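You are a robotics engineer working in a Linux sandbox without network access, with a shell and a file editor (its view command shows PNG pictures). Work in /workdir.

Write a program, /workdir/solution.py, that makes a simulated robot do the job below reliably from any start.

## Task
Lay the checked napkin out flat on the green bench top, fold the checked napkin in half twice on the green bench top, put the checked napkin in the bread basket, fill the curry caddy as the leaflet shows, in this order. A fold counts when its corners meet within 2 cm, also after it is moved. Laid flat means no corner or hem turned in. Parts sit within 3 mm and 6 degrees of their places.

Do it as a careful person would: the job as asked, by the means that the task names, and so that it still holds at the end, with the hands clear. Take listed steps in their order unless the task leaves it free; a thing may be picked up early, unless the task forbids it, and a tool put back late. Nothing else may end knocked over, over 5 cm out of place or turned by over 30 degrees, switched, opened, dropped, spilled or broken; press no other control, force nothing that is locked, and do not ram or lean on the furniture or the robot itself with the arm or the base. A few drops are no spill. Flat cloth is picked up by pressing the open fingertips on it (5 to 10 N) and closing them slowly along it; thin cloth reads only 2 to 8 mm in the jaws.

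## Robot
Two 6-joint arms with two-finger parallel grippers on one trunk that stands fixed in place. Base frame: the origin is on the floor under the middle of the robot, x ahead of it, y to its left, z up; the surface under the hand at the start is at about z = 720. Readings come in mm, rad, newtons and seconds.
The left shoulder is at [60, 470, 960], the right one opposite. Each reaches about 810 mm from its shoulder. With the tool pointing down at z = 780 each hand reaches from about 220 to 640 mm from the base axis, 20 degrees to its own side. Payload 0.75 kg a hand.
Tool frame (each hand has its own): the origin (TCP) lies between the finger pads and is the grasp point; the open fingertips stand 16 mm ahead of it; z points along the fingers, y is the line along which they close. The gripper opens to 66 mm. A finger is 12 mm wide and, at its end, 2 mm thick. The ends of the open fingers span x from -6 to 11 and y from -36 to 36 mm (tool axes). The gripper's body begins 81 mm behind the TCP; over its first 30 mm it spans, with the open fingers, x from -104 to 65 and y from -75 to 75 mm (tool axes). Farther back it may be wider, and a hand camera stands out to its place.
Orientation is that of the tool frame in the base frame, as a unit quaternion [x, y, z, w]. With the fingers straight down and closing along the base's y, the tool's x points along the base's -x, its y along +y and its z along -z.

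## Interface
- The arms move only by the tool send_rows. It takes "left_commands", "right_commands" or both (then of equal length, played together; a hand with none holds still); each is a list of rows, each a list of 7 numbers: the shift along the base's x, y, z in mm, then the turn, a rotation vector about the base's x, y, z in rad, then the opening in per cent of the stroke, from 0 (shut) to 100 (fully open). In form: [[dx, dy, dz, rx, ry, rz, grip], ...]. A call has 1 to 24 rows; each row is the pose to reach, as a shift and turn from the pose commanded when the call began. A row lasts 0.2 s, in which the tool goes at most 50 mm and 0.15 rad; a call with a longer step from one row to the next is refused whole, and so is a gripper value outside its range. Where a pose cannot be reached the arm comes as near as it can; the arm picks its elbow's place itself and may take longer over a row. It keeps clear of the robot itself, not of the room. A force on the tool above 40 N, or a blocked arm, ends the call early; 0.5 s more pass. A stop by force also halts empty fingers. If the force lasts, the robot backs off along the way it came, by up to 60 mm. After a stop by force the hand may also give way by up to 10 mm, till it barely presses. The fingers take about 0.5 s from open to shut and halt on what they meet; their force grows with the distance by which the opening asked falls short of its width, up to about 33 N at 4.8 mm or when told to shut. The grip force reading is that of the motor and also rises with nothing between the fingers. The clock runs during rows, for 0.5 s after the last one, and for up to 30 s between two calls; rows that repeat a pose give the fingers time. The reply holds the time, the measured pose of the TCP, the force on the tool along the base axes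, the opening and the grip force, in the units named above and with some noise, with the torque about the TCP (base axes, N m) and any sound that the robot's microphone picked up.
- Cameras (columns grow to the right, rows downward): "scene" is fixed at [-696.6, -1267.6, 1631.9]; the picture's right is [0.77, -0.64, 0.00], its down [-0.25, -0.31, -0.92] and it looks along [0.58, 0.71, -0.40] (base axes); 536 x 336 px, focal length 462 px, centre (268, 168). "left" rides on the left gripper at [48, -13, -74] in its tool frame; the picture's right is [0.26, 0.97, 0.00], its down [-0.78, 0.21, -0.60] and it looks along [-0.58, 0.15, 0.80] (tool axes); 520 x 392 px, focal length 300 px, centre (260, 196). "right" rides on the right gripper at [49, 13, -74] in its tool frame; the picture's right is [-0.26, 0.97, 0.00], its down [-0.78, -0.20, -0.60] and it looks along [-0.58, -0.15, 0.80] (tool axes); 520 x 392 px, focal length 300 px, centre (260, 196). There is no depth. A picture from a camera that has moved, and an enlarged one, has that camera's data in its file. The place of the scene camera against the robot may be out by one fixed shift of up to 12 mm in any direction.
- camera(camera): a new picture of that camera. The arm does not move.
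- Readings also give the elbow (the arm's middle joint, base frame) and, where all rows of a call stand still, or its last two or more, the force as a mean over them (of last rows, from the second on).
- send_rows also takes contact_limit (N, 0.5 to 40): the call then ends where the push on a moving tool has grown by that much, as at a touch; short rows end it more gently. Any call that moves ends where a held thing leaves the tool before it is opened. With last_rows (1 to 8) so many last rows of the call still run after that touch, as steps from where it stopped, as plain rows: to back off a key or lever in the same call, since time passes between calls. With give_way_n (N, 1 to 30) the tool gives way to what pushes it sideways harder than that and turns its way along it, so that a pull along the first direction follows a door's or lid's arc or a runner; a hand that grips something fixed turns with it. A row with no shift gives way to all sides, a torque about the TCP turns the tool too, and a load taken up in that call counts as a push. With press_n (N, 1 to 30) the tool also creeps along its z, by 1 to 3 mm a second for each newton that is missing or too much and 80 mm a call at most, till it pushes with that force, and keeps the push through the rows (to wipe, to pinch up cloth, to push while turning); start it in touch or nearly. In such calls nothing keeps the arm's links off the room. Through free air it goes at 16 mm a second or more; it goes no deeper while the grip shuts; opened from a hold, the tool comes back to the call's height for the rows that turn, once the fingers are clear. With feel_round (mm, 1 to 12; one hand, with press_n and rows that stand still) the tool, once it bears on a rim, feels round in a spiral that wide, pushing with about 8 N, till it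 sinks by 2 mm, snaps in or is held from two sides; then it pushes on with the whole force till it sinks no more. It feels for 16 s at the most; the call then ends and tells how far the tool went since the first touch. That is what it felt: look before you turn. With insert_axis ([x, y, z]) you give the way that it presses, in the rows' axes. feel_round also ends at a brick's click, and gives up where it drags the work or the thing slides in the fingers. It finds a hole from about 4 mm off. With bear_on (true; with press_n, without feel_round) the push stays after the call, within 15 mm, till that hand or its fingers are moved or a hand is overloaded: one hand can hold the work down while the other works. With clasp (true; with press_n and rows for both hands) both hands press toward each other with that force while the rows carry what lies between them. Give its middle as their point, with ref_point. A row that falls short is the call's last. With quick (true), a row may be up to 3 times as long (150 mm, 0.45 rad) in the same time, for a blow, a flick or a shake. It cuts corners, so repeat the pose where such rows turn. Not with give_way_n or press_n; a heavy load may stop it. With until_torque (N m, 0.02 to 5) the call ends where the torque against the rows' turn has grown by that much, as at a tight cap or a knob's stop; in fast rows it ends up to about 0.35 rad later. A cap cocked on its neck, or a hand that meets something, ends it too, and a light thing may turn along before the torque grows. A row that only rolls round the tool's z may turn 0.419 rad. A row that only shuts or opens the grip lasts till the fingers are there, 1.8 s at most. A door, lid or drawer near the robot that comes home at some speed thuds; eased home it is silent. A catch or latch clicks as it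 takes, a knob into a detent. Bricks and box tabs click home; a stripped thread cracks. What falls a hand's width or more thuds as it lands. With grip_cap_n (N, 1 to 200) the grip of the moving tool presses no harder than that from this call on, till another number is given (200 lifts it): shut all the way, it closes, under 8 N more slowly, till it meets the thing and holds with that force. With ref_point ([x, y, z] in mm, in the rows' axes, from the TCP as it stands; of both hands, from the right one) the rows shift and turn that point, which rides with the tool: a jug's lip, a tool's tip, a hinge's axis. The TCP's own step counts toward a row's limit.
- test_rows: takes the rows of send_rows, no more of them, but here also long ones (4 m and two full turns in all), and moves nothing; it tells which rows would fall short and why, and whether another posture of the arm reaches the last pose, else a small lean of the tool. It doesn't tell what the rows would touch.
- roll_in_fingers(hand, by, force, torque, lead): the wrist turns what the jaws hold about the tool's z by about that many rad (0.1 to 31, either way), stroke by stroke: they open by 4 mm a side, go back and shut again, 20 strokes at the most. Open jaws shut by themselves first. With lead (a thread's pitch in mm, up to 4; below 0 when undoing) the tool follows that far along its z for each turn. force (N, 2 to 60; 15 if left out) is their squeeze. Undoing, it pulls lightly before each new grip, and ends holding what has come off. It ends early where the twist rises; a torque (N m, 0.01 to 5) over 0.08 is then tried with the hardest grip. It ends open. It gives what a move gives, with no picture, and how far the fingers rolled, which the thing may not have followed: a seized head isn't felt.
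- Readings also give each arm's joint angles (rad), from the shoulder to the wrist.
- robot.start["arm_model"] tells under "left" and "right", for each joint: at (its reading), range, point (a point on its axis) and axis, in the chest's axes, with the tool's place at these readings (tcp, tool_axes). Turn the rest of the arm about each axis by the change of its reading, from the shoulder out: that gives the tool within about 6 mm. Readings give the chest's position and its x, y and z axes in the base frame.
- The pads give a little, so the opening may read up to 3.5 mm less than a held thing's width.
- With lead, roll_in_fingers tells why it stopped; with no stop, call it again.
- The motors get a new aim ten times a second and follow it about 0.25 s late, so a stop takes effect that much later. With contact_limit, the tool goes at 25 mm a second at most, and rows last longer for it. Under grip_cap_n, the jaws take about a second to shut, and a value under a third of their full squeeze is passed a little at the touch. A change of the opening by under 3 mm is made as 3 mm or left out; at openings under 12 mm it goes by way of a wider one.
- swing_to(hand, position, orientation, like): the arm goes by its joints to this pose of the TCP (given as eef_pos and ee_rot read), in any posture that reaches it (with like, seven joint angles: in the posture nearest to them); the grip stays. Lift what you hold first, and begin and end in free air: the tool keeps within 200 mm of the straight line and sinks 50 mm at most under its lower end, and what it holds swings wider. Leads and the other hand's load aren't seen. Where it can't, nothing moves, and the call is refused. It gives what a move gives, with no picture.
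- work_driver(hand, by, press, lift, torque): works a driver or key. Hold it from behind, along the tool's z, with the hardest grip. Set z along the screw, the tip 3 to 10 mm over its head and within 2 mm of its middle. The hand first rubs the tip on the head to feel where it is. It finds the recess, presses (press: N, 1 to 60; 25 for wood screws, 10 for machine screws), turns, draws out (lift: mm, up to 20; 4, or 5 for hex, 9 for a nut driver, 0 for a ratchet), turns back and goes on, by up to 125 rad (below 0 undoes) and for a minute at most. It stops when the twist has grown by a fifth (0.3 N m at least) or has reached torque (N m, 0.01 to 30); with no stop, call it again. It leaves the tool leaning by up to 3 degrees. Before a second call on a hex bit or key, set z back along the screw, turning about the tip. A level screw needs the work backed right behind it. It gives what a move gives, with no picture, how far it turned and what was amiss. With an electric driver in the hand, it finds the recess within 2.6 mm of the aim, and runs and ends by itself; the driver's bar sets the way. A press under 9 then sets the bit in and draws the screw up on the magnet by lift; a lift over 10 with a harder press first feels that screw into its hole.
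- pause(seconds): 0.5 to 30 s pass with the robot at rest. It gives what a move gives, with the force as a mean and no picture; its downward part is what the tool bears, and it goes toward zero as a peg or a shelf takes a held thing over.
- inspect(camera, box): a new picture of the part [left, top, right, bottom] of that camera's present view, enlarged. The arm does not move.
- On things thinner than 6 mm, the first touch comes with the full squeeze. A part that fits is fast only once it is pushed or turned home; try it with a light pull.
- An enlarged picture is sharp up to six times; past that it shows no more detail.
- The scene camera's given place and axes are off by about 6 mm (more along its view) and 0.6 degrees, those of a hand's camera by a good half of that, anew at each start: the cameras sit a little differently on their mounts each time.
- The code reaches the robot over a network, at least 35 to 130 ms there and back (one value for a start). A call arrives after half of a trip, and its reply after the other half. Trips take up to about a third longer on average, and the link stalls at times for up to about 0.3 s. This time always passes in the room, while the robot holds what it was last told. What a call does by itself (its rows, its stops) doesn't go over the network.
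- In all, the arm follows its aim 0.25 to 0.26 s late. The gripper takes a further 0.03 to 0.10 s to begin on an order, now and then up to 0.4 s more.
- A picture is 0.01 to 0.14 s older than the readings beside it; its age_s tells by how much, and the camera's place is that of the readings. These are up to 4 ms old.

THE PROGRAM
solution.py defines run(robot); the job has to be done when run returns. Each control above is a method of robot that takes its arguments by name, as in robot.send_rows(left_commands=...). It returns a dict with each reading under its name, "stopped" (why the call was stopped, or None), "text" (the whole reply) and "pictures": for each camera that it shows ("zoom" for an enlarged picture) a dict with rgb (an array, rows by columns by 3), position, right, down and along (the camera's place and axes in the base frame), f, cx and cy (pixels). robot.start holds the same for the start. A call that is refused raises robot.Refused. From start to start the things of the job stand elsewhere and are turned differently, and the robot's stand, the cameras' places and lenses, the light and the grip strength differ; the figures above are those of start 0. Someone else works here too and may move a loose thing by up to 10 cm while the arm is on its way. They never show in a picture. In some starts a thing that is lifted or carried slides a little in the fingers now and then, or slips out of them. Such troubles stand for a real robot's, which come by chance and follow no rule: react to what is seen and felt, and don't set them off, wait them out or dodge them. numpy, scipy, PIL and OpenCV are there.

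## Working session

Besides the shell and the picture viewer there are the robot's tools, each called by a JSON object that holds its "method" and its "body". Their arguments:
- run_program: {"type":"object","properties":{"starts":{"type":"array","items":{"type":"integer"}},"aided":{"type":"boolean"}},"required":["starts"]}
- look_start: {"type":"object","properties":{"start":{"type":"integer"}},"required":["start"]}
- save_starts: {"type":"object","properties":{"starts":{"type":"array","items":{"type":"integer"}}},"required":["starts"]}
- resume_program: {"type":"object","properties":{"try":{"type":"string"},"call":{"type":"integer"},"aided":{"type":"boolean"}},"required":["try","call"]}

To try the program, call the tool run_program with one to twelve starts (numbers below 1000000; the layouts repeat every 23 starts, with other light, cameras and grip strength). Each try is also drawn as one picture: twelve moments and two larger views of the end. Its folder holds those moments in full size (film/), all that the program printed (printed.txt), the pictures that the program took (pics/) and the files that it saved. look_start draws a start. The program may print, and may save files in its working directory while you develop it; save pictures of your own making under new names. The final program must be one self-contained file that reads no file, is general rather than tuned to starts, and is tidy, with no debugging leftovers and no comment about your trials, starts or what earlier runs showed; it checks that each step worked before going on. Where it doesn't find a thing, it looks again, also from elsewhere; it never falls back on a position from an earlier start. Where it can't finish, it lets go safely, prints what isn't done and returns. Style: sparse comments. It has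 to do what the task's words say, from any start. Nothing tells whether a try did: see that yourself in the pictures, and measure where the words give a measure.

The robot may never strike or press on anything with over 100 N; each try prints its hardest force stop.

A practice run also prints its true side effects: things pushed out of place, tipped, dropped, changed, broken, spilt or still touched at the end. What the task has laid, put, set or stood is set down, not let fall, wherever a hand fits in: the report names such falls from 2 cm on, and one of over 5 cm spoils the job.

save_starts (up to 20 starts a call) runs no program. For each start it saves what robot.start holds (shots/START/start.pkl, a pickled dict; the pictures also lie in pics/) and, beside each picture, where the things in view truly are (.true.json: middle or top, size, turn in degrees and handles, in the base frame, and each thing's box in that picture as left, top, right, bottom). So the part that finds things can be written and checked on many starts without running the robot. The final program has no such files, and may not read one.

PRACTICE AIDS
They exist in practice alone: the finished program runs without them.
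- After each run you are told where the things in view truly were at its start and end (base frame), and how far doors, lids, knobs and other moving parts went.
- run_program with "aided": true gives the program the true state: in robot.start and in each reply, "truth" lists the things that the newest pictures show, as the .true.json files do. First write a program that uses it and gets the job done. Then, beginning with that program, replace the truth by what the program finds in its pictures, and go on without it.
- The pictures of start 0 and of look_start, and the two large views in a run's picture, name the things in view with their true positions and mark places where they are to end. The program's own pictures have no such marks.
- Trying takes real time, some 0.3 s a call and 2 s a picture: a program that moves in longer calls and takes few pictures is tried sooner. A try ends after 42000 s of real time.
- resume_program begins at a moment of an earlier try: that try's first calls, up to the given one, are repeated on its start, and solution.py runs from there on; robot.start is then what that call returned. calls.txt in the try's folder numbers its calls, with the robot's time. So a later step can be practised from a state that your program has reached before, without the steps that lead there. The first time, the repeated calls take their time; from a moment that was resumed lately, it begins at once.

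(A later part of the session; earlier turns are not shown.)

{"method": "run_program", "body": {"starts": [0,1,2,3,4,5,6,7,8,9,10,13], "aided": true}}

```text
start 0: the program ran to its end; ended at 422 s after 300 calls; force stops 0; side effects: roti napkin is still touched; picture: runs/031_start0/film.png
truly, at the start (base frame, mm): checked napkin middle [293.0, 69.0, 738.0], its own corners [[197.0, 65.0, 731.0], [293.0, 20.0, 721.0], [413.0, 67.0, 728.0], [273.0, 223.0, 743.0]], 27% lying open; green bench top top [490.0, 63.0, 720.0], turned -90.0 degrees; roti basket top [432.0, -257.0, 724.0], turned -83.0 degrees; curry caddy middle [389.0, 420.0, 732.0], turned -93.0 degrees; yellow dhal pot middle [288.0, 315.0, 741.0], turned 100.0 degrees; green chutney pot middle [504.0, 396.0, 741.0], turned 67.0 degrees; green pot lid middle [288.0, 542.0, 732.0], turned -163.0 degrees; bread basket middle [432.0, -257.0, 737.0], turned -83.0 degrees; leaflet middle [673.0, 330.0, 853.0], turned -97.0 degrees
truly, at the end (base frame, mm): checked napkin middle [405.0, -58.0, 726.0], its own corners [[523.0, -241.0, 726.0], [271.0, -201.0, 721.0], [254.0, 113.0, 725.0], [556.0, 67.0, 721.0]], 89% lying open; green bench top top [490.0, 63.0, 720.0], turned -90.0 degrees; roti basket top [430.0, -377.0, 724.0], turned -90.0 degrees; curry caddy middle [389.0, 420.0, 732.0], turned -93.0 degrees; yellow dhal pot middle [288.0, 315.0, 741.0], turned 100.0 degrees; yellow pot lid middle [459.0, 267.0, 732.0], turned 68.0 degrees; green chutney pot middle [504.0, 396.0, 741.0], turned 67.0 degrees; bread basket middle [430.0, -377.0, 737.0], turned -90.0 degrees; leaflet middle [682.0, 330.0, 853.0], turned -95.0 degrees
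EXCEPTION

start 1: the program ran to its end; ended at 430 s after 319 calls; force stops 0; side effects: none; picture: runs/031_start1/film.png
truly, at the start (base frame, mm): checked napkin middle [491.0, 12.0, 736.0], its own corners [[390.0, 54.0, 721.0], [454.0, -44.0, 721.0], [602.0, -44.0, 721.0], [570.0, 167.0, 721.0]], 35% lying open; green bench top top [590.0, 63.0, 720.0], turned -90.0 degrees; roti basket top [425.0, -248.0, 724.0], turned -69.0 degrees; curry caddy middle [535.0, 383.0, 732.0], turned -82.0 degrees; yellow dhal pot middle [399.0, 363.0, 741.0], turned -122.0 degrees; yellow pot lid middle [291.0, 274.0, 732.0], turned 116.0 degrees; red curry pot middle [423.0, 189.0, 741.0], turned -35.0 degrees; red pot lid middle [280.0, 496.0, 732.0], turned 16.0 degrees; green chutney pot middle [371.0, 466.0, 741.0], turned -122.0 degrees; green pot lid middle [310.0, 367.0, 732.0], turned -85.0 degrees; bread basket middle [425.0, -248.0, 737.0], turned -69.0 degrees
truly, at the end (base frame, mm): checked napkin middle [397.0, 85.0, 727.0], its own corners [[466.0, 182.0, 721.0], [421.0, 55.0, 721.0], [435.0, 56.0, 721.0], [449.0, 174.0, 721.0]], 30% lying open; green bench top top [590.0, 63.0, 720.0], turned -90.0 degrees; roti basket top [423.0, -311.0, 724.0], turned -88.0 degrees; curry caddy middle [535.0, 383.0, 732.0], turned -82.0 degrees; yellow dhal pot middle [399.0, 363.0, 741.0], turned -122.0 degrees; yellow pot lid middle [291.0, 274.0, 732.0], turned 116.0 degrees; red curry pot middle [446.0, 272.0, 741.0], turned -25.0 degrees; red pot lid middle [280.0, 496.0, 732.0], turned 16.0 degrees; green chutney pot middle [371.0, 466.0, 741.0], turned -122.0 degrees; green pot lid middle [310.0, 367.0, 732.0], turned -85.0 degrees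; bread basket middle [423.0, -311.0, 737.0], turned -88.0 degrees; desk fan speed dial middle [589.0, -812.0, 897.0], turned to 0.0 degrees (shut 0.0, open 120.0)
truly, parts that move: desk fan speed dial turns from 0 (shut) to 120 (open) degrees: 0 at the start, 0 to 0 on the way, 0 at the end
EXCEPTION

start 2: the program ran to its end; ended at 377 s after 283 calls; force stops 0; side effects: none; picture: runs/031_start2/film.png
truly, at the start (base frame, mm): checked napkin middle [413.0, 53.0, 741.0], its own corners [[310.0, 75.0, 721.0], [386.0, 5.0, 720.0], [525.0, 5.0, 721.0], [408.0, 103.0, 734.0]], 21% lying open; green bench top top [540.0, 113.0, 720.0], turned -90.0 degrees; roti basket top [484.0, -252.0, 724.0], turned -122.0 degrees; curry caddy middle [513.0, 512.0, 732.0], turned -1.0 degrees; yellow dhal pot middle [266.0, 585.0, 741.0], turned 102.0 degrees; yellow pot lid middle [543.0, 352.0, 732.0], turned -40.0 degrees; red curry pot middle [372.0, 245.0, 741.0], turned -47.0 degrees; red pot lid middle [266.0, 352.0, 732.0], turned 79.0 degrees; green chutney pot middle [330.0, 497.0, 741.0], turned 140.0 degrees; green pot lid middle [243.0, 464.0, 732.0], turned -87.0 degrees; bread basket middle [484.0, -252.0, 737.0], turned -122.0 degrees
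truly, at the end (base frame, mm): checked napkin middle [393.0, 79.0, 728.0], its own corners [[452.0, 83.0, 721.0], [498.0, 9.0, 721.0], [454.0, 204.0, 721.0], [460.0, 164.0, 721.0]], 34% lying open; green bench top top [540.0, 113.0, 720.0], turned -90.0 degrees; roti basket top [488.0, -317.0, 724.0], turned -92.0 degrees; curry caddy middle [513.0, 512.0, 732.0], turned -1.0 degrees; yellow pot lid middle [543.0, 352.0, 732.0], turned -40.0 degrees; red curry pot middle [418.0, 294.0, 741.0], turned -37.0 degrees; red pot lid middle [266.0, 352.0, 732.0], turned 79.0 degrees; green pot lid middle [243.0, 464.0, 732.0], turned -87.0 degrees; bread basket middle [488.0, -317.0, 737.0], turned -92.0 degrees

start 3: the program ran to its end; ended at 386 s after 279 calls; force stops 0; side effects: none; picture: runs/031_start3/film.png
truly, at the start (base frame, mm): checked napkin middle [385.0, 3.0, 742.0], its own corners [[296.0, 25.0, 723.0], [348.0, -69.0, 721.0], [495.0, -57.0, 721.0], [352.0, 89.0, 721.0]], 22% lying open; green bench top top [540.0, 63.0, 720.0], turned -90.0 degrees; roti basket top [477.0, -330.0, 724.0], turned -125.0 degrees; curry caddy middle [522.0, 393.0, 732.0], turned 159.0 degrees; yellow dhal pot middle [313.0, 364.0, 741.0], turned -73.0 degrees; yellow pot lid middle [245.0, 219.0, 732.0], turned 65.0 degrees; red curry pot middle [337.0, 211.0, 741.0], turned -99.0 degrees; red pot lid middle [245.0, 440.0, 732.0], turned 0.0 degrees; green chutney pot middle [433.0, 548.0, 741.0], turned -120.0 degrees; green pot lid middle [314.0, 539.0, 732.0], turned 134.0 degrees; leaflet middle [770.0, 332.0, 853.0], turned -90.0 degrees
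truly, at the end (base frame, mm): checked napkin middle [391.0, -132.0, 731.0], its own corners [[414.0, -23.0, 725.0], [458.0, -72.0, 767.0], [428.0, -31.0, 725.0], [447.0, -52.0, 729.0]], 25% lying open; green bench top top [540.0, 63.0, 720.0], turned -90.0 degrees; roti basket top [371.0, -132.0, 724.0], turned -76.0 degrees; curry caddy middle [522.0, 393.0, 732.0], turned 159.0 degrees; yellow dhal pot middle [313.0, 364.0, 741.0], turned -73.0 degrees; yellow pot lid middle [278.0, 269.0, 732.0], turned 19.0 degrees; red curry pot middle [383.0, 318.0, 741.0], turned -87.0 degrees; red pot lid middle [245.0, 440.0, 732.0], turned 0.0 degrees; green chutney pot middle [433.0, 548.0, 741.0], turned -120.0 degrees; green pot lid middle [314.0, 539.0, 732.0], turned 134.0 degrees; bread basket middle [371.0, -132.0, 737.0], turned -76.0 degrees; leaflet middle [770.0, 332.0, 853.0], turned -90.0 degrees

start 4: the program ran to its end; ended at 432 s after 318 calls; force stops 0; side effects: roti napkin is still touched; picture: runs/031_start4/film.png
truly, at the start (base frame, mm): checked napkin middle [442.0, 44.0, 740.0], its own corners [[331.0, 49.0, 721.0], [405.0, -35.0, 721.0], [536.0, -22.0, 721.0], [422.0, 104.0, 722.0]], 22% lying open; green bench top top [590.0, 63.0, 720.0], turned -90.0 degrees; roti basket top [416.0, -272.0, 724.0], turned -80.0 degrees; curry caddy middle [546.0, 392.0, 732.0], turned 112.0 degrees; yellow dhal pot middle [361.0, 393.0, 741.0], turned 100.0 degrees; yellow pot lid middle [291.0, 159.0, 732.0], turned -17.0 degrees; red curry pot middle [381.0, 294.0, 741.0], turned -109.0 degrees; red pot lid middle [379.0, 591.0, 732.0], turned -169.0 degrees; green chutney pot middle [367.0, 511.0, 741.0], turned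 15.0 degrees; green pot lid middle [284.0, 303.0, 732.0], turned 18.0 degrees; bread basket middle [416.0, -272.0, 737.0], turned -80.0 degrees
truly, at the end (base frame, mm): checked napkin middle [369.0, 110.0, 735.0], its own corners [[410.0, 191.0, 733.0], [402.0, 161.0, 722.0], [354.0, 69.0, 724.0], [444.0, 62.0, 722.0]], 23% lying open; green bench top top [590.0, 63.0, 720.0], turned -90.0 degrees; roti basket top [377.0, -128.0, 724.0], turned -76.0 degrees; curry caddy middle [546.0, 392.0, 732.0], turned 112.0 degrees; yellow dhal pot middle [361.0, 393.0, 741.0], turned 100.0 degrees; yellow pot lid middle [471.0, 271.0, 732.0], turned 10.0 degrees; red curry pot middle [446.0, 356.0, 741.0], turned -98.0 degrees; green chutney pot middle [367.0, 511.0, 741.0], turned 15.0 degrees; green pot lid middle [284.0, 303.0, 732.0], turned 18.0 degrees; bread basket middle [377.0, -128.0, 737.0], turned -76.0 degrees
truly, parts that move: desk fan speed dial turns from 0 (shut) to 120 (open) degrees: 0 at the start, 0 to 0 on the way, 0 at the end; desk fan vanes turns from 0 (shut) to 180 (open) degrees: 0 at the start, 0 to 0 on the way, 0 at the end
EXCEPTION

start 5: the program ran to its end; ended at 430 s after 308 calls; force stops 0; side effects: none; picture: runs/031_start5/film.png
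truly, at the start (base frame, mm): checked napkin middle [328.0, 62.0, 741.0], its own corners [[236.0, 118.0, 721.0], [254.0, -22.0, 721.0], [392.0, -21.0, 721.0], [351.0, 187.0, 721.0]], 29% lying open; green bench top top [490.0, 63.0, 720.0], turned -90.0 degrees; roti basket top [413.0, -223.0, 724.0], turned -81.0 degrees; curry caddy middle [385.0, 378.0, 732.0], turned -90.0 degrees; yellow dhal pot middle [275.0, 240.0, 741.0], turned -90.0 degrees; yellow pot lid middle [217.0, 379.0, 732.0], turned -152.0 degrees; red curry pot middle [476.0, 339.0, 741.0], turned -140.0 degrees; red pot lid middle [254.0, 577.0, 732.0], turned 66.0 degrees; green chutney pot middle [354.0, 544.0, 741.0], turned 106.0 degrees; green pot lid middle [239.0, 472.0, 732.0], turned 26.0 degrees; bread basket middle [413.0, -223.0, 737.0], turned -81.0 degrees; leaflet middle [690.0, 278.0, 853.0], turned -90.0 degrees
truly, at the end (base frame, mm): checked napkin middle [395.0, 78.0, 729.0], its own corners [[472.0, 209.0, 721.0], [455.0, 177.0, 723.0], [433.0, -10.0, 722.0], [504.0, -13.0, 721.0]], 36% lying open; green bench top top [490.0, 63.0, 720.0], turned -90.0 degrees; roti basket top [417.0, -303.0, 724.0], turned -89.0 degrees; curry caddy middle [385.0, 378.0, 732.0], turned -90.0 degrees; yellow dhal pot middle [269.0, 274.0, 741.0], turned -87.0 degrees; red curry pot middle [476.0, 339.0, 741.0], turned -140.0 degrees; red pot lid middle [254.0, 577.0, 732.0], turned 66.0 degrees; green pot lid middle [239.0, 472.0, 732.0], turned 26.0 degrees; bread basket middle [417.0, -303.0, 737.0], turned -89.0 degrees

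start 6: the program ran to its end; ended at 328 s after 232 calls; force stops 0; side effects: none; picture: runs/031_start6/film.png
truly, at the start (base frame, mm): checked napkin middle [426.0, 68.0, 740.0], its own corners [[345.0, 138.0, 731.0], [345.0, 9.0, 721.0], [443.0, -32.0, 721.0], [492.0, 137.0, 751.0]], 28% lying open; roti basket top [441.0, -190.0, 724.0], turned -71.0 degrees; curry caddy middle [492.0, 439.0, 732.0], turned 102.0 degrees; yellow dhal pot middle [384.0, 479.0, 741.0], turned 71.0 degrees; yellow pot lid middle [308.0, 367.0, 732.0], turned 1.0 degrees; red curry pot middle [348.0, 224.0, 741.0], turned -92.0 degrees; red pot lid middle [268.0, 437.0, 732.0], turned -4.0 degrees; green chutney pot middle [382.0, 617.0, 741.0], turned 94.0 degrees; green pot lid middle [235.0, 537.0, 732.0], turned 2.0 degrees; bread basket middle [441.0, -190.0, 737.0], turned -71.0 degrees; leaflet middle [715.0, 391.0, 853.0], turned -96.0 degrees
truly, at the end (base frame, mm): checked napkin middle [395.0, 72.0, 733.0], its own corners [[445.0, 214.0, 721.0], [433.0, 161.0, 721.0], [416.0, -50.0, 721.0], [494.0, -46.0, 722.0]], 32% lying open; green bench top top [540.0, 113.0, 720.0], turned -90.0 degrees; roti basket top [442.0, -308.0, 724.0], turned -89.0 degrees; curry caddy middle [492.0, 439.0, 732.0], turned 102.0 degrees; yellow dhal pot middle [384.0, 479.0, 741.0], turned 71.0 degrees; yellow pot lid middle [308.0, 367.0, 732.0], turned 1.0 degrees; red curry pot middle [285.0, 284.0, 741.0], turned -98.0 degrees; red pot lid middle [268.0, 437.0, 732.0], turned -4.0 degrees; green chutney pot middle [382.0, 617.0, 741.0], turned 94.0 degrees; green pot lid middle [235.0, 537.0, 732.0], turned 2.0 degrees; bread basket middle [442.0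, -308.0, 737.0], turned -89.0 degrees
truly, parts that move: desk fan speed dial turns from 0 (shut) to 120 (open) degrees: 0 at the start, 0 to 0 on the way, 0 at the end

start 7: the program ran to its end; ended at 385 s after 291 calls; force stops 0; side effects: none; picture: runs/031_start7/film.png
truly, at the start (base frame, mm): checked napkin middle [382.0, 44.0, 746.0], its own corners [[304.0, 88.0, 721.0], [358.0, -7.0, 721.0], [472.0, 5.0, 721.0], [349.0, 89.0, 729.0]], 18% lying open; green bench top top [540.0, 63.0, 720.0], turned -90.0 degrees; roti basket top [369.0, -233.0, 724.0], turned -68.0 degrees; curry caddy middle [571.0, 270.0, 732.0], turned 78.0 degrees; yellow dhal pot middle [389.0, 407.0, 741.0], turned -100.0 degrees; yellow pot lid middle [293.0, 161.0, 732.0], turned -43.0 degrees; red curry pot middle [383.0, 233.0, 741.0], turned -50.0 degrees; red pot lid middle [243.0, 469.0, 732.0], turned -17.0 degrees; green chutney pot middle [322.0, 558.0, 741.0], turned -45.0 degrees; green pot lid middle [243.0, 301.0, 732.0], turned -52.0 degrees; bread basket middle [369.0, -233.0, 737.0], turned -68.0 degrees; leaflet middle [762.0, 353.0, 853.0], turned -87.0 degrees
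truly, at the end (base frame, mm): checked napkin middle [383.0, -122.0, 729.0], its own corners [[440.0, -32.0, 725.0], [415.0, -53.0, 729.0], [458.0, -39.0, 743.0], [428.0, -25.0, 725.0]], 25% lying open; green bench top top [540.0, 63.0, 720.0], turned -90.0 degrees; roti basket top [370.0, -127.0, 724.0], turned -76.0 degrees; curry caddy middle [571.0, 270.0, 732.0], turned 78.0 degrees; yellow dhal pot middle [389.0, 407.0, 741.0], turned -100.0 degrees; yellow pot lid middle [334.0, 312.0, 732.0], turned -22.0 degrees; red curry pot middle [428.0, 288.0, 741.0], turned -40.0 degrees; red pot lid middle [243.0, 469.0, 732.0], turned -17.0 degrees; green chutney pot middle [322.0, 558.0, 741.0], turned -45.0 degrees; green pot lid middle [243.0, 301.0, 732.0], turned -52.0 degrees; bread basket middle [370.0, -127.0, 737.0], turned -76.0 degrees; leaflet middle [762.0, 353.0, 853.0], turned -87.0 degrees

start 8: the program ran to its end; ended at 192 s after 138 calls; force stops 0; side effects: roti napkin is still touched; picture: runs/031_start8/film.png
truly, at the start (base frame, mm): checked napkin middle [462.0, 57.0, 739.0], its own corners [[354.0, 78.0, 721.0], [396.0, -33.0, 725.0], [544.0, -14.0, 721.0], [531.0, 199.0, 721.0]], 28% lying open; green bench top top [590.0, 63.0, 720.0], turned -90.0 degrees; roti basket top [385.0, -232.0, 724.0], turned -89.0 degrees; curry caddy middle [571.0, 323.0, 732.0], turned 23.0 degrees; yellow dhal pot middle [394.0, 492.0, 741.0], turned 61.0 degrees; red curry pot middle [409.0, 266.0, 741.0], turned -93.0 degrees; red pot lid middle [306.0, 451.0, 732.0], turned 118.0 degrees; green chutney pot middle [590.0, 476.0, 741.0], turned -163.0 degrees; green pot lid middle [320.0, 309.0, 732.0], turned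 76.0 degrees; bread basket middle [385.0, -232.0, 737.0], turned -89.0 degrees
truly, at the end (base frame, mm): checked napkin middle [398.0, 25.0, 726.0], its own corners [[245.0, -140.0, 722.0], [566.0, -114.0, 724.0], [552.0, 165.0, 721.0], [256.0, 191.0, 721.0]], 85% lying open; green bench top top [590.0, 63.0, 720.0], turned -90.0 degrees; roti basket top [384.0, -308.0, 724.0], turned -91.0 degrees; curry caddy middle [571.0, 323.0, 732.0], turned 23.0 degrees; yellow dhal pot middle [394.0, 492.0, 741.0], turned 61.0 degrees; yellow pot lid middle [477.0, 385.0, 732.0], turned -75.0 degrees; red pot lid middle [306.0, 451.0, 732.0], turned 118.0 degrees; green chutney pot middle [590.0, 476.0, 741.0], turned -163.0 degrees; green pot lid middle [320.0, 309.0, 732.0], turned 76.0 degrees; bread basket middle [384.0, -308.0, 737.0], turned -91.0 degrees
EXCEPTION

start 9: the program ran to its end; ended at 376 s after 267 calls; force stops 0; side effects: roti napkin is still touched; picture: runs/031_start9/film.png
truly, at the start (base frame, mm): checked napkin middle [428.0, 55.0, 740.0], its own corners [[346.0, 93.0, 721.0], [414.0, -16.0, 721.0], [519.0, 15.0, 721.0], [438.0, 212.0, 721.0]], 30% lying open; green bench top top [590.0, 63.0, 720.0], turned -90.0 degrees; roti basket top [529.0, -328.0, 724.0], turned -121.0 degrees; curry caddy middle [485.0, 378.0, 732.0], turned -90.0 degrees; yellow dhal pot middle [577.0, 269.0, 741.0], turned -45.0 degrees; yellow pot lid middle [379.0, 166.0, 732.0], turned -133.0 degrees; red curry pot middle [393.0, 257.0, 741.0], turned -94.0 degrees; red pot lid middle [309.0, 306.0, 732.0], turned -131.0 degrees; green chutney pot middle [381.0, 406.0, 741.0], turned 83.0 degrees; green pot lid middle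 [342.0, 556.0, 732.0], turned 64.0 degrees; bread basket middle [529.0, -328.0, 737.0], turned -121.0 degrees
truly, at the end (base frame, mm): checked napkin middle [434.0, -2.0, 727.0], its own corners [[313.0, -183.0, 721.0], [560.0, -160.0, 721.0], [599.0, 155.0, 721.0], [270.0, 149.0, 725.0]], 82% lying open; green bench top top [590.0, 63.0, 720.0], turned -90.0 degrees; roti basket top [523.0, -331.0, 724.0], turned -92.0 degrees; curry caddy middle [485.0, 378.0, 732.0], turned -90.0 degrees; yellow dhal pot middle [577.0, 269.0, 741.0], turned -45.0 degrees; yellow pot lid middle [304.0, 451.0, 732.0], turned -94.0 degrees; red curry pot middle [387.0, 316.0, 741.0], turned -86.0 degrees; red pot lid middle [309.0, 306.0, 732.0], turned -131.0 degrees; green chutney pot middle [381.0, 406.0, 741.0], turned 83.0 degrees; green pot lid middle [342.0, 556.0, 732.0], turned 64.0 degrees; bread basket middle [523.0, -331.0, 737.0], turned -92.0 degrees; leaflet middle [743.0, 388.0, 853.0], turned -95.0 degrees
EXCEPTION

start 10: the program ran to its end; ended at 414 s after 291 calls; force stops 0; side effects: none; picture: runs/031_start10/film.png
truly, at the start (base frame, mm): checked napkin middle [444.0, 55.0, 739.0], its own corners [[378.0, 92.0, 725.0], [399.0, -36.0, 721.0], [522.0, -16.0, 721.0], [476.0, 213.0, 738.0]], 26% lying open; green bench top top [590.0, 63.0, 720.0], turned -90.0 degrees; roti basket top [521.0, -205.0, 724.0], turned -56.0 degrees; curry caddy middle [507.0, 327.0, 732.0], turned -92.0 degrees; yellow dhal pot middle [356.0, 362.0, 741.0], turned -79.0 degrees; yellow pot lid middle [280.0, 109.0, 732.0], turned 7.0 degrees; red curry pot middle [387.0, 446.0, 741.0], turned -147.0 degrees; red pot lid middle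 [385.0, 225.0, 732.0], turned 159.0 degrees; green chutney pot middle [311.0, 576.0, 741.0], turned -25.0 degrees; green pot lid middle [485.0, 525.0, 732.0], turned -61.0 degrees; bread basket middle [521.0, -205.0, 737.0], turned -56.0 degrees
truly, at the end (base frame, mm): checked napkin middle [487.0, 151.0, 734.0], its own corners [[305.0, 195.0, 732.0], [602.0, 61.0, 721.0], [458.0, 134.0, 721.0], [511.0, 221.0, 734.0]], 33% lying open; green bench top top [590.0, 63.0, 720.0], turned -90.0 degrees; roti basket top [515.0, -322.0, 724.0], turned -89.0 degrees; curry caddy middle [507.0, 327.0, 732.0], turned -92.0 degrees; yellow dhal pot middle [356.0, 362.0, 741.0], turned -79.0 degrees; yellow pot lid middle [304.0, 285.0, 732.0], turned 9.0 degrees; red curry pot middle [387.0, 446.0, 741.0], turned -147.0 degrees; red pot lid middle [410.0, 302.0, 732.0], turned 171.0 degrees; green chutney pot middle [311.0, 576.0, 741.0], turned -25.0 degrees; green pot lid middle [485.0, 525.0, 732.0], turned -61.0 degrees; bread basket middle [515.0, -322.0, 737.0], turned -89.0 degrees

start 13: the program ran to its end; ended at 431 s after 308 calls; force stops 0; side effects: none; picture: runs/031_start13/film.png
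truly, at the start (base frame, mm): checked napkin middle [422.0, 36.0, 740.0], its own corners [[348.0, 83.0, 722.0], [378.0, -24.0, 721.0], [513.0, -48.0, 722.0], [448.0, 93.0, 726.0]], 20% lying open; green bench top top [590.0, 63.0, 720.0], turned -90.0 degrees; roti basket top [504.0, -293.0, 724.0], turned -102.0 degrees; curry caddy middle [586.0, 457.0, 732.0], turned 27.0 degrees; yellow dhal pot middle [406.0, 404.0, 741.0], turned -88.0 degrees; yellow pot lid middle [315.0, 218.0, 732.0], turned -21.0 degrees; red curry pot middle [422.0, 227.0, 741.0], turned -62.0 degrees; red pot lid middle [524.0, 292.0, 732.0], turned -27.0 degrees; green chutney pot middle [360.0, 493.0, 741.0], turned 77.0 degrees; green pot lid middle [307.0, 370.0, 732.0], turned -111.0 degrees; bread basket middle [504.0, -293.0, 737.0], turned -102.0 degrees
truly, at the end (base frame, mm): checked napkin middle [401.0, 67.0, 723.0], its own corners [[375.0, 249.0, 721.0], [350.0, 199.0, 720.0], [555.0, -21.0, 721.0], [561.0, -29.0, 721.0]], 51% lying open; green bench top top [590.0, 63.0, 720.0], turned -90.0 degrees; roti basket top [507.0, -311.0, 724.0], turned -93.0 degrees; curry caddy middle [586.0, 457.0, 732.0], turned 27.0 degrees; yellow dhal pot middle [406.0, 404.0, 741.0], turned -88.0 degrees; yellow pot lid middle [295.0, 278.0, 732.0], turned -15.0 degrees; red curry pot middle [440.0, 265.0, 741.0], turned -57.0 degrees; red pot lid middle [524.0, 292.0, 732.0], turned -27.0 degrees; green chutney pot middle [360.0, 493.0, 741.0], turned 77.0 degrees; green pot lid middle [307.0, 370.0, 732.0], turned -111.0 degrees; bread basket middle [507.0, -311.0, 737.0], turned -93.0 degrees; leaflet middle [813.0, 359.0, 853.0], turned -90.0 degrees
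truly, parts that move: desk fan speed dial turns from 0 (shut) to 120 (open) degrees: 0 at the start, 0 to 0 on the way, 0 at the end
EXCEPTION
```

```bash
cd /workdir && for s in 0 1 2 3 4 5 6 7 8 9 10 13; do echo "== $s"; grep -E "^NAP look|BASE|Error|Slipped|TimeUp|! call" runs/031_start$s/log.txt | sed -E 's/NAP look (#[0-9]+) .*\]\] ([0-9.]+) top ([0-9.]+) sides/\1 \2 t\3/' | cut -c1-150; done
```

```text
== 0
#23 0.27 t60.0 [106, 129, 210, 175] diag 216 205
#52 0.28 t58.0 [107, 123, 159, 132] diag 155 207
#70 0.28 t58.0 [107, 123, 159, 132] diag 155 207
   ! call 82 t=113.9 spread.stretch ["stopped in row 13 (right hand): the force on the tool changed by as much as was asked; the commanded pose now li
#99 0.39 t41.0 [181, 227, 240, 318] diag 89 350
   ! call 120 t=163.9 spread ['left hand out of reach, approached as far as the arm can: row 3 (row 3: joint 2 at its end (1 is at the shoulder); shor
#126 0.4 t36.0 [244, 197, 221, 297] diag 89 335
   ! call 138 t=193.6 spread.stretch ["stopped in row 6 (left hand): the force on the tool changed by as much as was asked; the commanded pose now lie
#155 0.66 t35.0 [247, 270, 119, 319] diag 281 379
   ! call 160 t=221.7 spread.pinch ['stopped in row 4 (left hand): the held thing left the tool; the commanded pose is now the measured one']
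#171 0.63 t52.0 [227, 255, 125, 315] diag 270 369
   ! call 180 t=251.0 spread ['left hand out of reach, approached as far as the arm can: row 17 (row 17: the arm is stretched; short by 14.0 mm and 0.
   ! call 182 t=253.9 spread.stretch ["stopped in row 6 (left hand): the force on the tool changed by as much as was asked; the commanded pose now lie
#202 0.61 t31.0 [238, 265, 38, 278] diag 273 294
   ! call 214 t=296.6 spread.stretch ["stopped in row 3 (left hand): the force on the tool changed by as much as was asked; the commanded pose now lie
#231 0.92 t17.0 [302, 315, 265, 300] diag 461 369
   ! call 241 t=337.3 spread ['left hand out of reach, approached as far as the arm can: row 14 (row 14: joint 5 at its end (1 is at the shoulder); sh
   ! call 243 t=339.7 spread.stretch ["stopped in row 2 (left hand): the force on the tool changed by as much as was asked; the commanded pose now lie
#260 0.9 t22.0 [302, 308, 289, 285] diag 449 384
   ! call 270 t=384.6 spread ['left hand out of reach, approached as far as the arm can: row 15 (row 15: joint 5 at its end (1 is at the shoulder); sh
   ! call 272 t=386.9 spread.stretch ["stopped in row 4 (right hand): the force on the tool changed by as much as was asked; the commanded pose now li
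#288 0.95 t13.0 [310, 315, 297, 305] diag 460 406
BASE 288
   ! call 298 t=422.2 first_fold.pinch ['stopped in row 4 (left hand): the held thing left the tool; the commanded pose is now the measured one']
    print('BASE',G['spy'].n); f(cloth); cloth=nap.look()
    raise Slipped
<run_path>.Slipped
== 1
#26 0.35 t62.0 [117, 148, 213, 212] diag 233 240
#62 0.35 t62.0 [117, 148, 213, 212] diag 233 240
   ! call 73 t=98.8 spread.stretch ["stopped in row 11 (left hand): the force on the tool changed by as much as was asked; the commanded pose now lies
#89 0.84 t17.0 [268, 294, 220, 332] diag 377 413
#117 0.83 t19.0 [265, 302, 231, 327] diag 395 405
   ! call 127 t=176.6 spread ['right hand out of reach, approached as far as the arm can: row 11 (row 11: the arm is stretched; short by 10.0 mm and 0
   ! call 129 t=179.2 spread.stretch ["stopped in row 5 (right hand): the force on the tool changed by as much as was asked; the commanded pose now li
#145 0.82 t19.0 [262, 326, 218, 333] diag 396 417
#173 0.85 t32.0 [264, 295, 325, 286] diag 434 390
#200 0.85 t20.0 [290, 224, 299, 326] diag 381 418
   ! call 212 t=288.3 spread.stretch ["stopped in row 5 (left hand): the force on the tool changed by as much as was asked; the commanded pose now lie
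#228 0.92 t26.0 [316, 323, 330, 310] diag 462 442
#256 0.95 t22.0 [323, 316, 303, 298] diag 468 406
BASE 256
#285 0.51 t24.0 [23, 330, 25, 329] diag 350 309
BASE 285
   ! call 293 t=401.9 second_fold.pinch ['stopped in row 6 (right hand): the held thing left the tool; the commanded pose is now the measured one']
#313 0.3 t35.0 [134, 14, 118, 18] diag 129 122
    start=basket.find(); basket.slide(vec(370,-125,start[2]-wrap(start[2],math.pi/2)+.25),cloth); print('BASE3',G['spy'].n); save_state()
    if s.t>G.get('limit',1e9): G['limit']=1e9; raise TimeUp
<run_path>.TimeUp
== 2
#23 0.21 t67.0 [103, 139, 153, 102] diag 226 101
#54 0.21 t67.0 [103, 139, 153, 102] diag 226 101
   ! call 66 t=89.4 spread.stretch ["stopped in row 13 (right hand): the force on the tool changed by as much as was asked; the commanded pose now lie
#83 0.34 t39.0 [147, 122, 171, 68] diag 102 189
#111 0.36 t43.0 [121, 210, 213, 114] diag 122 195
#139 0.6 t55.0 [205, 210, 322, 224] diag 355 317
   ! call 151 t=209.1 spread.stretch ["stopped in row 5 (left hand): the force on the tool changed by as much as was asked; the commanded pose now lie
#168 0.84 t20.0 [258, 269, 329, 234] diag 390 379
   ! call 179 t=248.5 spread.stretch ["stopped in row 6 (left hand): the force on the tool changed by as much as was asked; the commanded pose now lie
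#196 0.87 t19.0 [304, 288, 326, 228] diag 393 419
   ! call 208 t=287.9 spread.stretch ["stopped in row 4 (right hand): the force on the tool changed by as much as was asked; the commanded pose now li
#224 0.99 t17.0 [326, 329, 326, 334] diag 464 466
BASE 224
#256 0.53 t30.0 [323, 64, 331, 19] diag 314 342
BASE 256
#283 0.34 t40.0 [87, 199, 40, 81] diag 121 159
== 3
#23 0.22 t80.0 [107, 147, 204, 85] diag 215 158
#71 0.22 t80.0 [107, 147, 204, 85] diag 215 158
#99 0.27 t63.0 [152, 235, 251, 213] diag 83 208
   ! call 105 t=131.5 spread.pinch ['stopped in row 3 (right hand): the held thing left the tool; the commanded pose is now the measured one']
   ! call 110 t=143.7 spread ['right hand out of reach, approached as far as the arm can: row 19 (row 19: the arm is stretched; short by 4.0 mm and 0.
   ! call 112 t=146.7 spread.stretch ["stopped in row 8 (right hand): the force on the tool changed by as much as was asked; the commanded pose now li
#132 0.76 t29.0 [285, 264, 326, 231] diag 406 379
   ! call 144 t=192.4 spread.stretch ["stopped in row 4 (right hand): the force on the tool changed by as much as was asked; the commanded pose now li
#160 0.92 t20.0 [312, 295, 315, 321] diag 459 419
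   ! call 172 t=237.5 spread.stretch ["stopped in row 4 (right hand): the force on the tool changed by as much as was asked; the commanded pose now li
#188 0.98 t10.0 [320, 321, 330, 334] diag 465 457
BASE 188
#217 0.49 t19.0 [322, 11, 312, 18] diag 327 307
BASE 217
#244 0.26 t25.0 [12, 7, 12, 29] diag 17 18
BASE3 257
== 4
#23 0.22 t64.0 [111, 131, 169, 106] diag 216 140
#56 0.22 t64.0 [111, 131, 169, 106] diag 216 140
#73 0.22 t64.0 [111, 131, 169, 106] diag 216 140
   ! call 78 t=97.9 pull.pinch ['stopped in row 3 (left hand): the held thing left the tool; the commanded pose is now the measured one']
#88 0.24 t50.0 [140, 130, 207, 97] diag 235 171
#116 0.47 t34.0 [283, 233, 315, 164] diag 164 331
   ! call 128 t=182.0 spread.stretch ["stopped in row 7 (right hand): the force on the tool changed by as much as was asked; the commanded pose now li
#144 0.59 t34.0 [271, 323, 313, 104] diag 324 353
   ! call 154 t=222.1 spread ['right hand out of reach, approached as far as the arm can: row 14 (row 14: joint 5 at its end (1 is at the shoulder); s
#175 0.86 t24.0 [321, 324, 299, 204] diag 461 327
#206 0.91 t27.0 [273, 290, 329, 326] diag 466 389
#237 0.99 t22.0 [315, 321, 336, 332] diag 470 450
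BASE 237
#266 0.24 t57.0 [144, 80, 67, 164] diag 106 81
BASE 266
   ! call 274 t=374.5 second_fold.pinch ['stopped in row 6 (left hand): the held thing left the tool; the commanded pose is now the measured one']
#294 0.24 t53.0 [36, 98, 101, 145] diag 131 117
BASE3 311
    if s.t>G.get('limit',1e9): G['limit']=1e9; raise TimeUp
<run_path>.TimeUp
== 5
#23 0.29 t66.0 [141, 138, 212, 134] diag 208 230
#54 0.29 t66.0 [141, 138, 212, 134] diag 208 230
   ! call 66 t=89.0 spread.stretch ["stopped in row 11 (left hand): the force on the tool changed by as much as was asked; the commanded pose now lies
#83 0.39 t44.0 [178, 289, 278, 273] diag 122 264
   ! call 94 t=126.8 spread.stretch ["stopped in row 6 (left hand): the force on the tool changed by as much as was asked; the commanded pose now lies
#112 0.59 t34.0 [114, 327, 282, 258] diag 220 346
#140 0.66 t24.0 [95, 327, 261, 277] diag 250 370
   ! call 150 t=206.3 spread ['right hand out of reach, approached as far as the arm can: row 16 (row 16: joint 5 at its end (1 is at the shoulder); s
   ! call 152 t=208.9 spread.stretch ["stopped in row 5 (left hand): the force on the tool changed by as much as was asked; the commanded pose now lie
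#168 0.86 t21.0 [285, 286, 279, 328] diag 403 430
#196 0.87 t23.0 [238, 322, 329, 322] diag 399 453
#224 0.87 t19.0 [239, 243, 332, 305] diag 426 350
#252 0.94 t19.0 [274, 249, 326, 330] diag 465 353
BASE 252
#281 0.54 t31.0 [294, 41, 333, 29] diag 331 299
BASE 281
#308 0.36 t38.0 [36, 188, 71, 224] diag 222 196
== 6
#23 0.28 t67.0 [129, 106, 178, 148] diag 196 197
#54 0.28 t67.0 [129, 106, 178, 148] diag 196 197
   ! call 66 t=94.5 spread.stretch ["stopped in row 16 (left hand): the force on the tool changed by as much as was asked; the commanded pose now lies
#85 0.49 t32.0 [195, 265, 310, 304] diag 70 377
   ! call 97 t=140.2 spread.stretch ["stopped in row 5 (left hand): the force on the tool changed by as much as was asked; the commanded pose now lies
#117 0.82 t30.0 [205, 277, 328, 326] diag 435 348
   ! call 129 t=187.2 spread.stretch ["stopped in row 5 (right hand): the force on the tool changed by as much as was asked; the commanded pose now li
#145 0.89 t23.0 [313, 316, 309, 304] diag 460 416
   ! call 157 t=229.8 spread.stretch ["stopped in row 4 (right hand): the force on the tool changed by as much as was asked; the commanded pose now li
#173 1.0 t10.0 [334, 327, 334, 337] diag 473 468
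BASE 173
#205 0.54 t31.0 [330, 232, 264, 38] diag 298 319
BASE 205
#232 0.32 t45.0 [54, 211, 78, 264] diag 265 215
== 7
#23 0.18 t80.0 [109, 114, 149, 45] diag 187 96
#71 0.18 t80.0 [109, 114, 149, 45] diag 187 96
#85 0.2 t72.0 [92, 156, 152, 51] diag 194 91
   ! call 107 t=140.5 spread ['left hand out of reach, approached as far as the arm can: row 4 (row 4: joint 2 at its end (1 is at the shoulder); shor
#113 0.33 t48.0 [176, 120, 204, 206] diag 258 232
   ! call 125 t=171.8 spread.stretch ["stopped in row 13 (right hand): the force on the tool changed by as much as was asked; the commanded pose now l
#141 0.89 t23.0 [291, 295, 313, 260] diag 458 355
   ! call 153 t=207.6 spread.stretch ["stopped in row 5 (left hand): the force on the tool changed by as much as was asked; the commanded pose now lie
#169 0.92 t28.0 [289, 305, 330, 328] diag 463 421
#199 1.0 t12.0 [316, 316, 336, 333] diag 473 446
BASE 199
#228 0.5 t19.0 [24, 314, 7, 327] diag 333 307
BASE 228
   ! call 236 t=309.0 second_fold.pinch ['stopped in row 6 (left hand): the held thing left the tool; the commanded pose is now the measured one']
#256 0.26 t18.0 [21, 26, 6, 7] diag 13 22
BASE3 269
== 8
#23 0.28 t64.0 [118, 149, 213, 214] diag 211 268
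#70 0.28 t64.0 [118, 149, 213, 214] diag 211 268
   ! call 82 t=110.4 spread.stretch ["stopped in row 12 (left hand): the force on the tool changed by as much as was asked; the commanded pose now lie
#99 0.77 t30.0 [214, 326, 308, 314] diag 384 435
#126 0.99 t8.0 [333, 325, 334, 335] diag 468 469
BASE 126
    print('BASE',G['spy'].n); f(cloth); cloth=nap.look()
    raise Slipped
<run_path>.Slipped
== 9
#23 0.3 t66.0 [128, 109, 213, 150] diag 189 229
#51 0.36 t74.0 [124, 123, 234, 204] diag 242 208
#86 0.36 t74.0 [124, 123, 234, 204] diag 242 208
   ! call 98 t=131.8 spread.stretch ["stopped in row 12 (right hand): the force on the tool changed by as much as was asked; the commanded pose now li
#115 0.44 t54.0 [82, 270, 209, 122] diag 196 186
   ! call 127 t=175.1 spread.stretch ["stopped in row 5 (right hand): the force on the tool changed by as much as was asked; the commanded pose now li
#143 0.73 t26.0 [239, 242, 330, 198] diag 367 345
#171 0.95 t18.0 [291, 302, 312, 330] diag 457 414
   ! call 181 t=250.9 spread ['right hand out of reach, approached as far as the arm can: row 14 (row 14: joint 5 at its end (1 is at the shoulder); s
#199 0.94 t17.0 [329, 310, 327, 318] diag 467 440
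#226 0.93 t20.0 [325, 333, 326, 312] diag 467 449
   ! call 238 t=342.1 spread.stretch ["stopped in row 4 (right hand): the force on the tool changed by as much as was asked; the commanded pose now li
#254 0.94 t17.0 [323, 320, 331, 332] diag 470 453
BASE 254
   ! call 263 t=373.1 first_fold.pinch ['stopped in row 4 (right hand): the held thing left the tool; the commanded pose is now the measured one']
    print('BASE',G['spy'].n); f(cloth); cloth=nap.look()
    raise Slipped
<run_path>.Slipped
== 10
#23 0.26 t65.0 [129, 124, 234, 156] diag 180 261
#70 0.26 t65.0 [129, 124, 234, 156] diag 180 261
   ! call 82 t=107.7 spread.stretch ["stopped in row 8 (right hand): the force on the tool changed by as much as was asked; the commanded pose now lie
#99 0.52 t47.0 [140, 284, 312, 214] diag 313 327
   ! call 110 t=150.9 spread.stretch ["stopped in row 6 (right hand): the force on the tool changed by as much as was asked; the commanded pose now li
#127 0.9 t30.0 [325, 326, 266, 287] diag 449 397
   ! call 139 t=192.6 spread.stretch ["stopped in row 5 (right hand): the force on the tool changed by as much as was asked; the commanded pose now li
#155 0.96 t20.0 [332, 331, 282, 268] diag 462 388
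   ! call 167 t=235.1 spread.stretch ["stopped in row 5 (left hand): the force on the tool changed by as much as was asked; the commanded pose now lie
#183 0.87 t30.0 [332, 315, 300, 216] diag 453 357
#210 0.86 t23.0 [331, 248, 273, 248] diag 403 376
   ! call 222 t=316.5 spread.stretch ["stopped in row 6 (right hand): the force on the tool changed by as much as was asked; the commanded pose now li
#238 0.88 t17.0 [330, 301, 319, 230] diag 445 389
#265 0.89 t23.0 [331, 268, 309, 250] diag 419 404
   ! call 279 t=399.1 spread ['stopped in row 1 (right hand): the held thing left the tool; the commanded pose is now the measured one']
#291 0.33 t58.0 [326, 161, 102, 207] diag 165 184
== 13
#23 0.2 t63.0 [111, 137, 155, 100] diag 210 136
#71 0.2 t63.0 [111, 137, 155, 100] diag 210 136
#85 0.21 t53.0 [111, 125, 165, 87] diag 226 94
#99 0.21 t61.0 [102, 129, 174, 159] diag 224 151
#115 0.22 t51.0 [103, 124, 177, 114] diag 196 159
#129 0.23 t52.0 [104, 117, 194, 118] diag 198 168
   ! call 141 t=196.6 spread.stretch ["stopped in row 11 (right hand): the force on the tool changed by as much as was asked; the commanded pose now l
#157 0.65 t31.0 [202, 323, 226, 282] diag 382 357
#185 0.78 t21.0 [198, 309, 292, 320] diag 415 376
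#216 0.77 t24.0 [188, 313, 282, 331] diag 421 369
   ! call 226 t=326.8 spread ['right hand out of reach, approached as far as the arm can: row 14 (row 14: joint 5 at its end (1 is at the shoulder); s
#244 0.71 t33.0 [134, 306, 240, 330] diag 407 313
   ! call 256 t=369.4 spread.stretch ["stopped in row 2 (right hand): the force on the tool changed by as much as was asked; the commanded pose now li
#272 0.99 t10.0 [328, 333, 331, 330] diag 466 468
BASE 272
#301 0.51 t18.0 [55, 300, 10, 334] diag 324 310
BASE 301
    print('BASE',G['spy'].n); f(cloth); cloth=nap.look()
    if s.t>G.get('limit',1e9): G['limit']=1e9; raise TimeUp
<run_path>.TimeUp
```

```bash
cd /workdir && W=165 N=10 python3 tools/ov.py 031 '0,1,2,3,4,5'; python3 tools/rel.py 031
```

```text
t0 #222 0      -1 0.92 gap 226 | hang 246 flap  -4 low: len 252 flap  -5 out  21 mv  67  13 side 303 | hang 235 flap  12 low: len 250 flap -18 out  58 mv  32   3 side 266
t0 #251 0      -1 0.90 gap 253 | hang 257 flap   3 low: len 274 flap  14 out  16 mv  43  23 side 308 | hang 244 flap -19 low: len 238 flap  12 out  26 mv  65  31 side 285
t0 #280 0      -1 0.95 gap 279 | hang 233 flap  10 low: len 232 flap  12 out   9 mv  53  -0 side 298 | hang 257 flap   3 low: len 267 flap  -7 out  18 mv  55   5 side 310
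t1 # 81 0      +1 0.84 gap 210 | hang 257 flap  11 low: len 268 flap  22 out  10 mv  54  12 side 333 | hang 248 flap  23 low: len 265 flap  -2 out  23 mv  38   8 side 295
t1 #108 0      -1 0.83 gap 252 | hang 263 flap  -2 low: len 270 flap  -1 out  20 mv  71  13 side 327 | hang 268 flap  11 low: len 259 flap  11 out   4 mv  56  24 side 303
t1 #137 0      +1 0.82 gap 228 | hang 265 flap  13 low: len 267 flap  18 out  10 mv  54   6 side 333 | hang 267 flap   7 low: len 268 flap  14 out  17 mv  52  10 side 326
t1 #164 0      -1 0.85 gap 258 | hang 265 flap   0 low: len 233 flap  -1 out  22 mv  66  12 side 286 | hang 263 flap   9 low: len 229 flap  13 out  18 mv  58  13 side 296
t1 #191 0      -1 0.85 gap 236 | hang 229 flap   3 low: len 233 flap   7 out   4 mv  60  10 side 290 | hang 222 flap  12 low: len 210 flap  28 out  14 mv  49   3 side 299
t1 #220 0      +1 0.92 gap 287 | hang 251 flap  13 low: len 260 flap  16 out  12 mv  57  17 side 316 | hang 267 flap   9 low: len 269 flap  15 out  16 mv  56  10 side 330
t1 #247 0      -1 0.95 gap 267 | hang 245 flap   3 low: len 265 flap  18 out  22 mv  50  10 side 324 | hang 263 flap  19 low: len 238 flap  34 out  24 mv  42  13 side 303
10 #118 0      +1 0.90 gap 190 | hang 276 flap  42 low: len 244 flap  15 out  60 mv  28   4 side 287 | hang 255 flap  21 low: len 268 flap  31 out  17 mv  52  25 side 326
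10 #147 0      -1 0.96 gap 295 | hang 246 flap  27 low: len 190 flap  26 out  18 mv  59  10 side 268 | hang 273 flap   6 low: len 284 flap  16 out  25 mv  58  27 side 331
10 #175 0      +1 0.87 gap 249 | hang 245 flap  36 low: len 227 flap -23 out   9 mv  57  67 side 217 | hang 257 flap  -5 low: len 264 flap   1 out  22 mv  63  22 side 315
10 #202 0      -1 0.86 gap 282 | hang 244 flap  19 low: len 185 flap  16 out  27 mv  65  20 side 249 | hang 271 flap   0 low: len 190 flap  15 out  14 mv  54  11 side 249
10 #230 0      +1 0.88 gap 246 | hang 232 flap  56 low: len 229 flap -31 out   5 mv  53  23 side 231 | hang 227 flap  23 low: len 237 flap  22 out  51 mv  52  10 side 302
10 #257 0      -1 0.89 gap 293 | hang 254 flap  -4 low: len 198 flap  -4 out  11 mv  65  10 side 250 | hang 279 flap   4 low: len 222 flap  16 out  21 mv  58  28 side 268
13 #176 0      -1 0.78 gap 205 | hang 262 flap  -4 low: len 263 flap   2 out  17 mv  67  12 side 320 | hang 271 flap  13 low: len 236 flap  20 out  29 mv  50  10 side 310
13 #204 0      -1 0.77 gap 208 | hang 255 flap  10 low: len 263 flap  21 out  22 mv  55   8 side 331 | hang 266 flap  16 low: len 233 flap  20 out  42 mv  53   5 side 314
13 #235 0      -1 0.71 gap 244 | hang 197 flap  78 low: len 201 flap -75 out  10 mv  15  15 side 135 | hang 211 flap   3 low: len 211 flap  14 out  35 mv  34  19 side 240
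13 #264 0      +1 0.99 gap 289 | hang 266 flap  17 low: len 274 flap  15 out  14 mv  54  15 side 328 | hang 267 flap  15 low: len 273 flap  12 out  25 mv  55   9 side 331
t2 #159 0      -1 0.84 gap 240 | hang 257 flap   6 low: len 265 flap  18 out  23 mv  56  10 side 329 | hang 240 flap  -5 low: len 213 flap  12 out  29 mv  47  16 side 258
t2 #187 0      -1 0.87 gap 245 | hang 210 flap  -2 low: len 211 flap   1 out   3 mv  27  13 side 229 | hang 243 flap  -7 low: len 252 flap  -7 out  58 mv  58  15 side 288
t2 #216 0      +1 0.99 gap 291 | hang 277 flap  12 low: len 287 flap  16 out  30 mv  56  25 side 334 | hang 252 flap   7 low: len 266 flap  16 out   7 mv  62  15 side 329
t3 #120 0      +1 0.76 gap 210 | hang 222 flap -12 low: len 238 flap  32 out  20 mv  53  -2 side 327 | hang 232 flap  27 low: len 230 flap   9 out   1 mv  58  12 side 285
t3 #152 0      -1 0.92 gap 287 | hang 243 flap -11 low: len 245 flap  -0 out  17 mv  63  14 side 296 | hang 256 flap   6 low: len 251 flap  17 out  18 mv  58   6 side 321
t3 #180 0      +1 0.98 gap 271 | hang 257 flap  -5 low: len 262 flap  10 out  30 mv  65  16 side 322 | hang 282 flap  14 low: len 284 flap  15 out  20 mv  58  23 side 334
t4 #163 0      -1 0.86 gap 231 | hang 260 flap  -9 low: len 271 flap   5 out  25 mv  62  17 side 321 | hang 260 flap -10 low: len 217 flap  25 out  37 mv  44  17 side 299
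t4 #194 0      -1 0.91 gap 223 | hang 244 flap  32 low: len 272 flap -11 out  47 mv  41  34 side 274 | hang 264 flap  20 low: len 272 flap  28 out  19 mv  51  22 side 329
t4 #226 0      +1 0.99 gap 314 | hang 259 flap   1 low: len 254 flap   3 out  17 mv  69  11 side 316 | hang 257 flap  11 low: len 268 flap  21 out   7 mv  56   9 side 336
t5 #160 0      -1 0.86 gap 287 | hang 263 flap  23 low: len 202 flap  19 out   1 mv  63   6 side 285 | hang 269 flap  -2 low: len 270 flap   0 out  25 mv  21  12 side 280
t5 #187 0      +1 0.87 gap 276 | hang 243 flap  12 low: len 250 flap -14 out  25 mv  15  13 side 239 | hang 259 flap  13 low: len 267 flap  18 out  22 mv  57  13 side 329
t5 #215 0      -1 0.87 gap 244 | hang 255 flap  -4 low: len 171 flap   3 out  22 mv  70   9 side 243 | hang 251 flap  12 low: len 251 flap  15 out  51 mv  49  13 side 305
t5 #243 0      -1 0.94 gap 253 | hang 258 flap -10 low: len 170 flap  27 out  40 mv  68  21 side 249 | hang 268 flap  12 low: len 267 flap  21 out  27 mv  57  15 side 331
t6 #105 0      +1 0.82 gap 202 | hang 267 flap  10 low: len 274 flap  17 out  21 mv  53  17 side 328 | hang 246 flap  31 low: len 212 flap -21 out  48 mv  16  18 side 205
t6 #137 0      -1 0.89 gap 290 | hang 253 flap  -1 low: len 251 flap  19 out  24 mv  60  15 side 316 | hang 260 flap  10 low: len 243 flap  17 out   7 mv  55  12 side 304
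t6 #165 0      +1 1.00 gap 279 | hang 243 flap  -2 low: len 268 flap   0 out  27 mv  66   7 side 327 | hang 277 flap   4 low: len 287 flap  20 out  21 mv  53  23 side 337
t7 #133 0      -1 0.89 gap 270 | hang 254 flap   1 low: len 254 flap  23 out  21 mv  49  23 side 314 | hang 256 flap   1 low: len 234 flap   2 out  20 mv  68  16 side 292
t7 #161 0      +1 0.92 gap 265 | hang 255 flap   2 low: len 275 flap  12 out  17 mv  56  13 side 330 | hang 257 flap  19 low: len 246 flap  -8 out  32 mv  53   4 side 290
t7 #188 0      -1 1.00 gap 286 | hang 267 flap  13 low: len 270 flap  23 out  19 mv  51   8 side 336 | hang 251 flap  13 low: len 254 flap  18 out  29 mv  54  10 side 317
t8 # 90 0      -1 0.77 gap 255 | hang 216 flap   1 low: len 226 flap  22 out  29 mv  64   8 side 309 | hang 142 flap -16 low: len 153 flap  18 out  23 mv  54  18 side 215
t8 #118 0      +1 0.99 gap 283 | hang 268 flap  18 low: len 276 flap  16 out  14 mv  51   9 side 334 | hang 274 flap  11 low: len 292 flap  11 out  29 mv  54  24 side 333
t9 #135 0      +1 0.73 gap 235 | hang 264 flap   8 low: len 290 flap   3 out  10 mv  58  24 side 330 | hang 190 flap  36 low: len 233 flap -22 out  13 mv  47  19 side 239
t9 #162 0      -1 0.95 gap 258 | hang 250 flap  10 low: len 231 flap  33 out   2 mv  49  13 side 302 | hang 258 flap  13 low: len 259 flap  26 out  18 mv  61  16 side 330
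t9 #190 0      -1 0.94 gap 256 | hang 261 flap  10 low: len 258 flap  25 out  14 mv  60  17 side 327 | hang 249 flap   3 low: len 274 flap  21 out  50 mv  53  20 side 330
t9 #218 0      -1 0.93 gap 289 | hang 263 flap  10 low: len 258 flap  25 out   1 mv  55  14 side 326 | hang 271 flap   9 low: len 272 flap  26 out  28 mv  44  17 side 325
t9 #246 0      +1 0.94 gap 299 | hang 261 flap  11 low: len 280 flap  14 out   4 mv  51  14 side 332 | hang 246 flap   3 low: len 258 flap   4 out  25 mv  67   7 side 323
```

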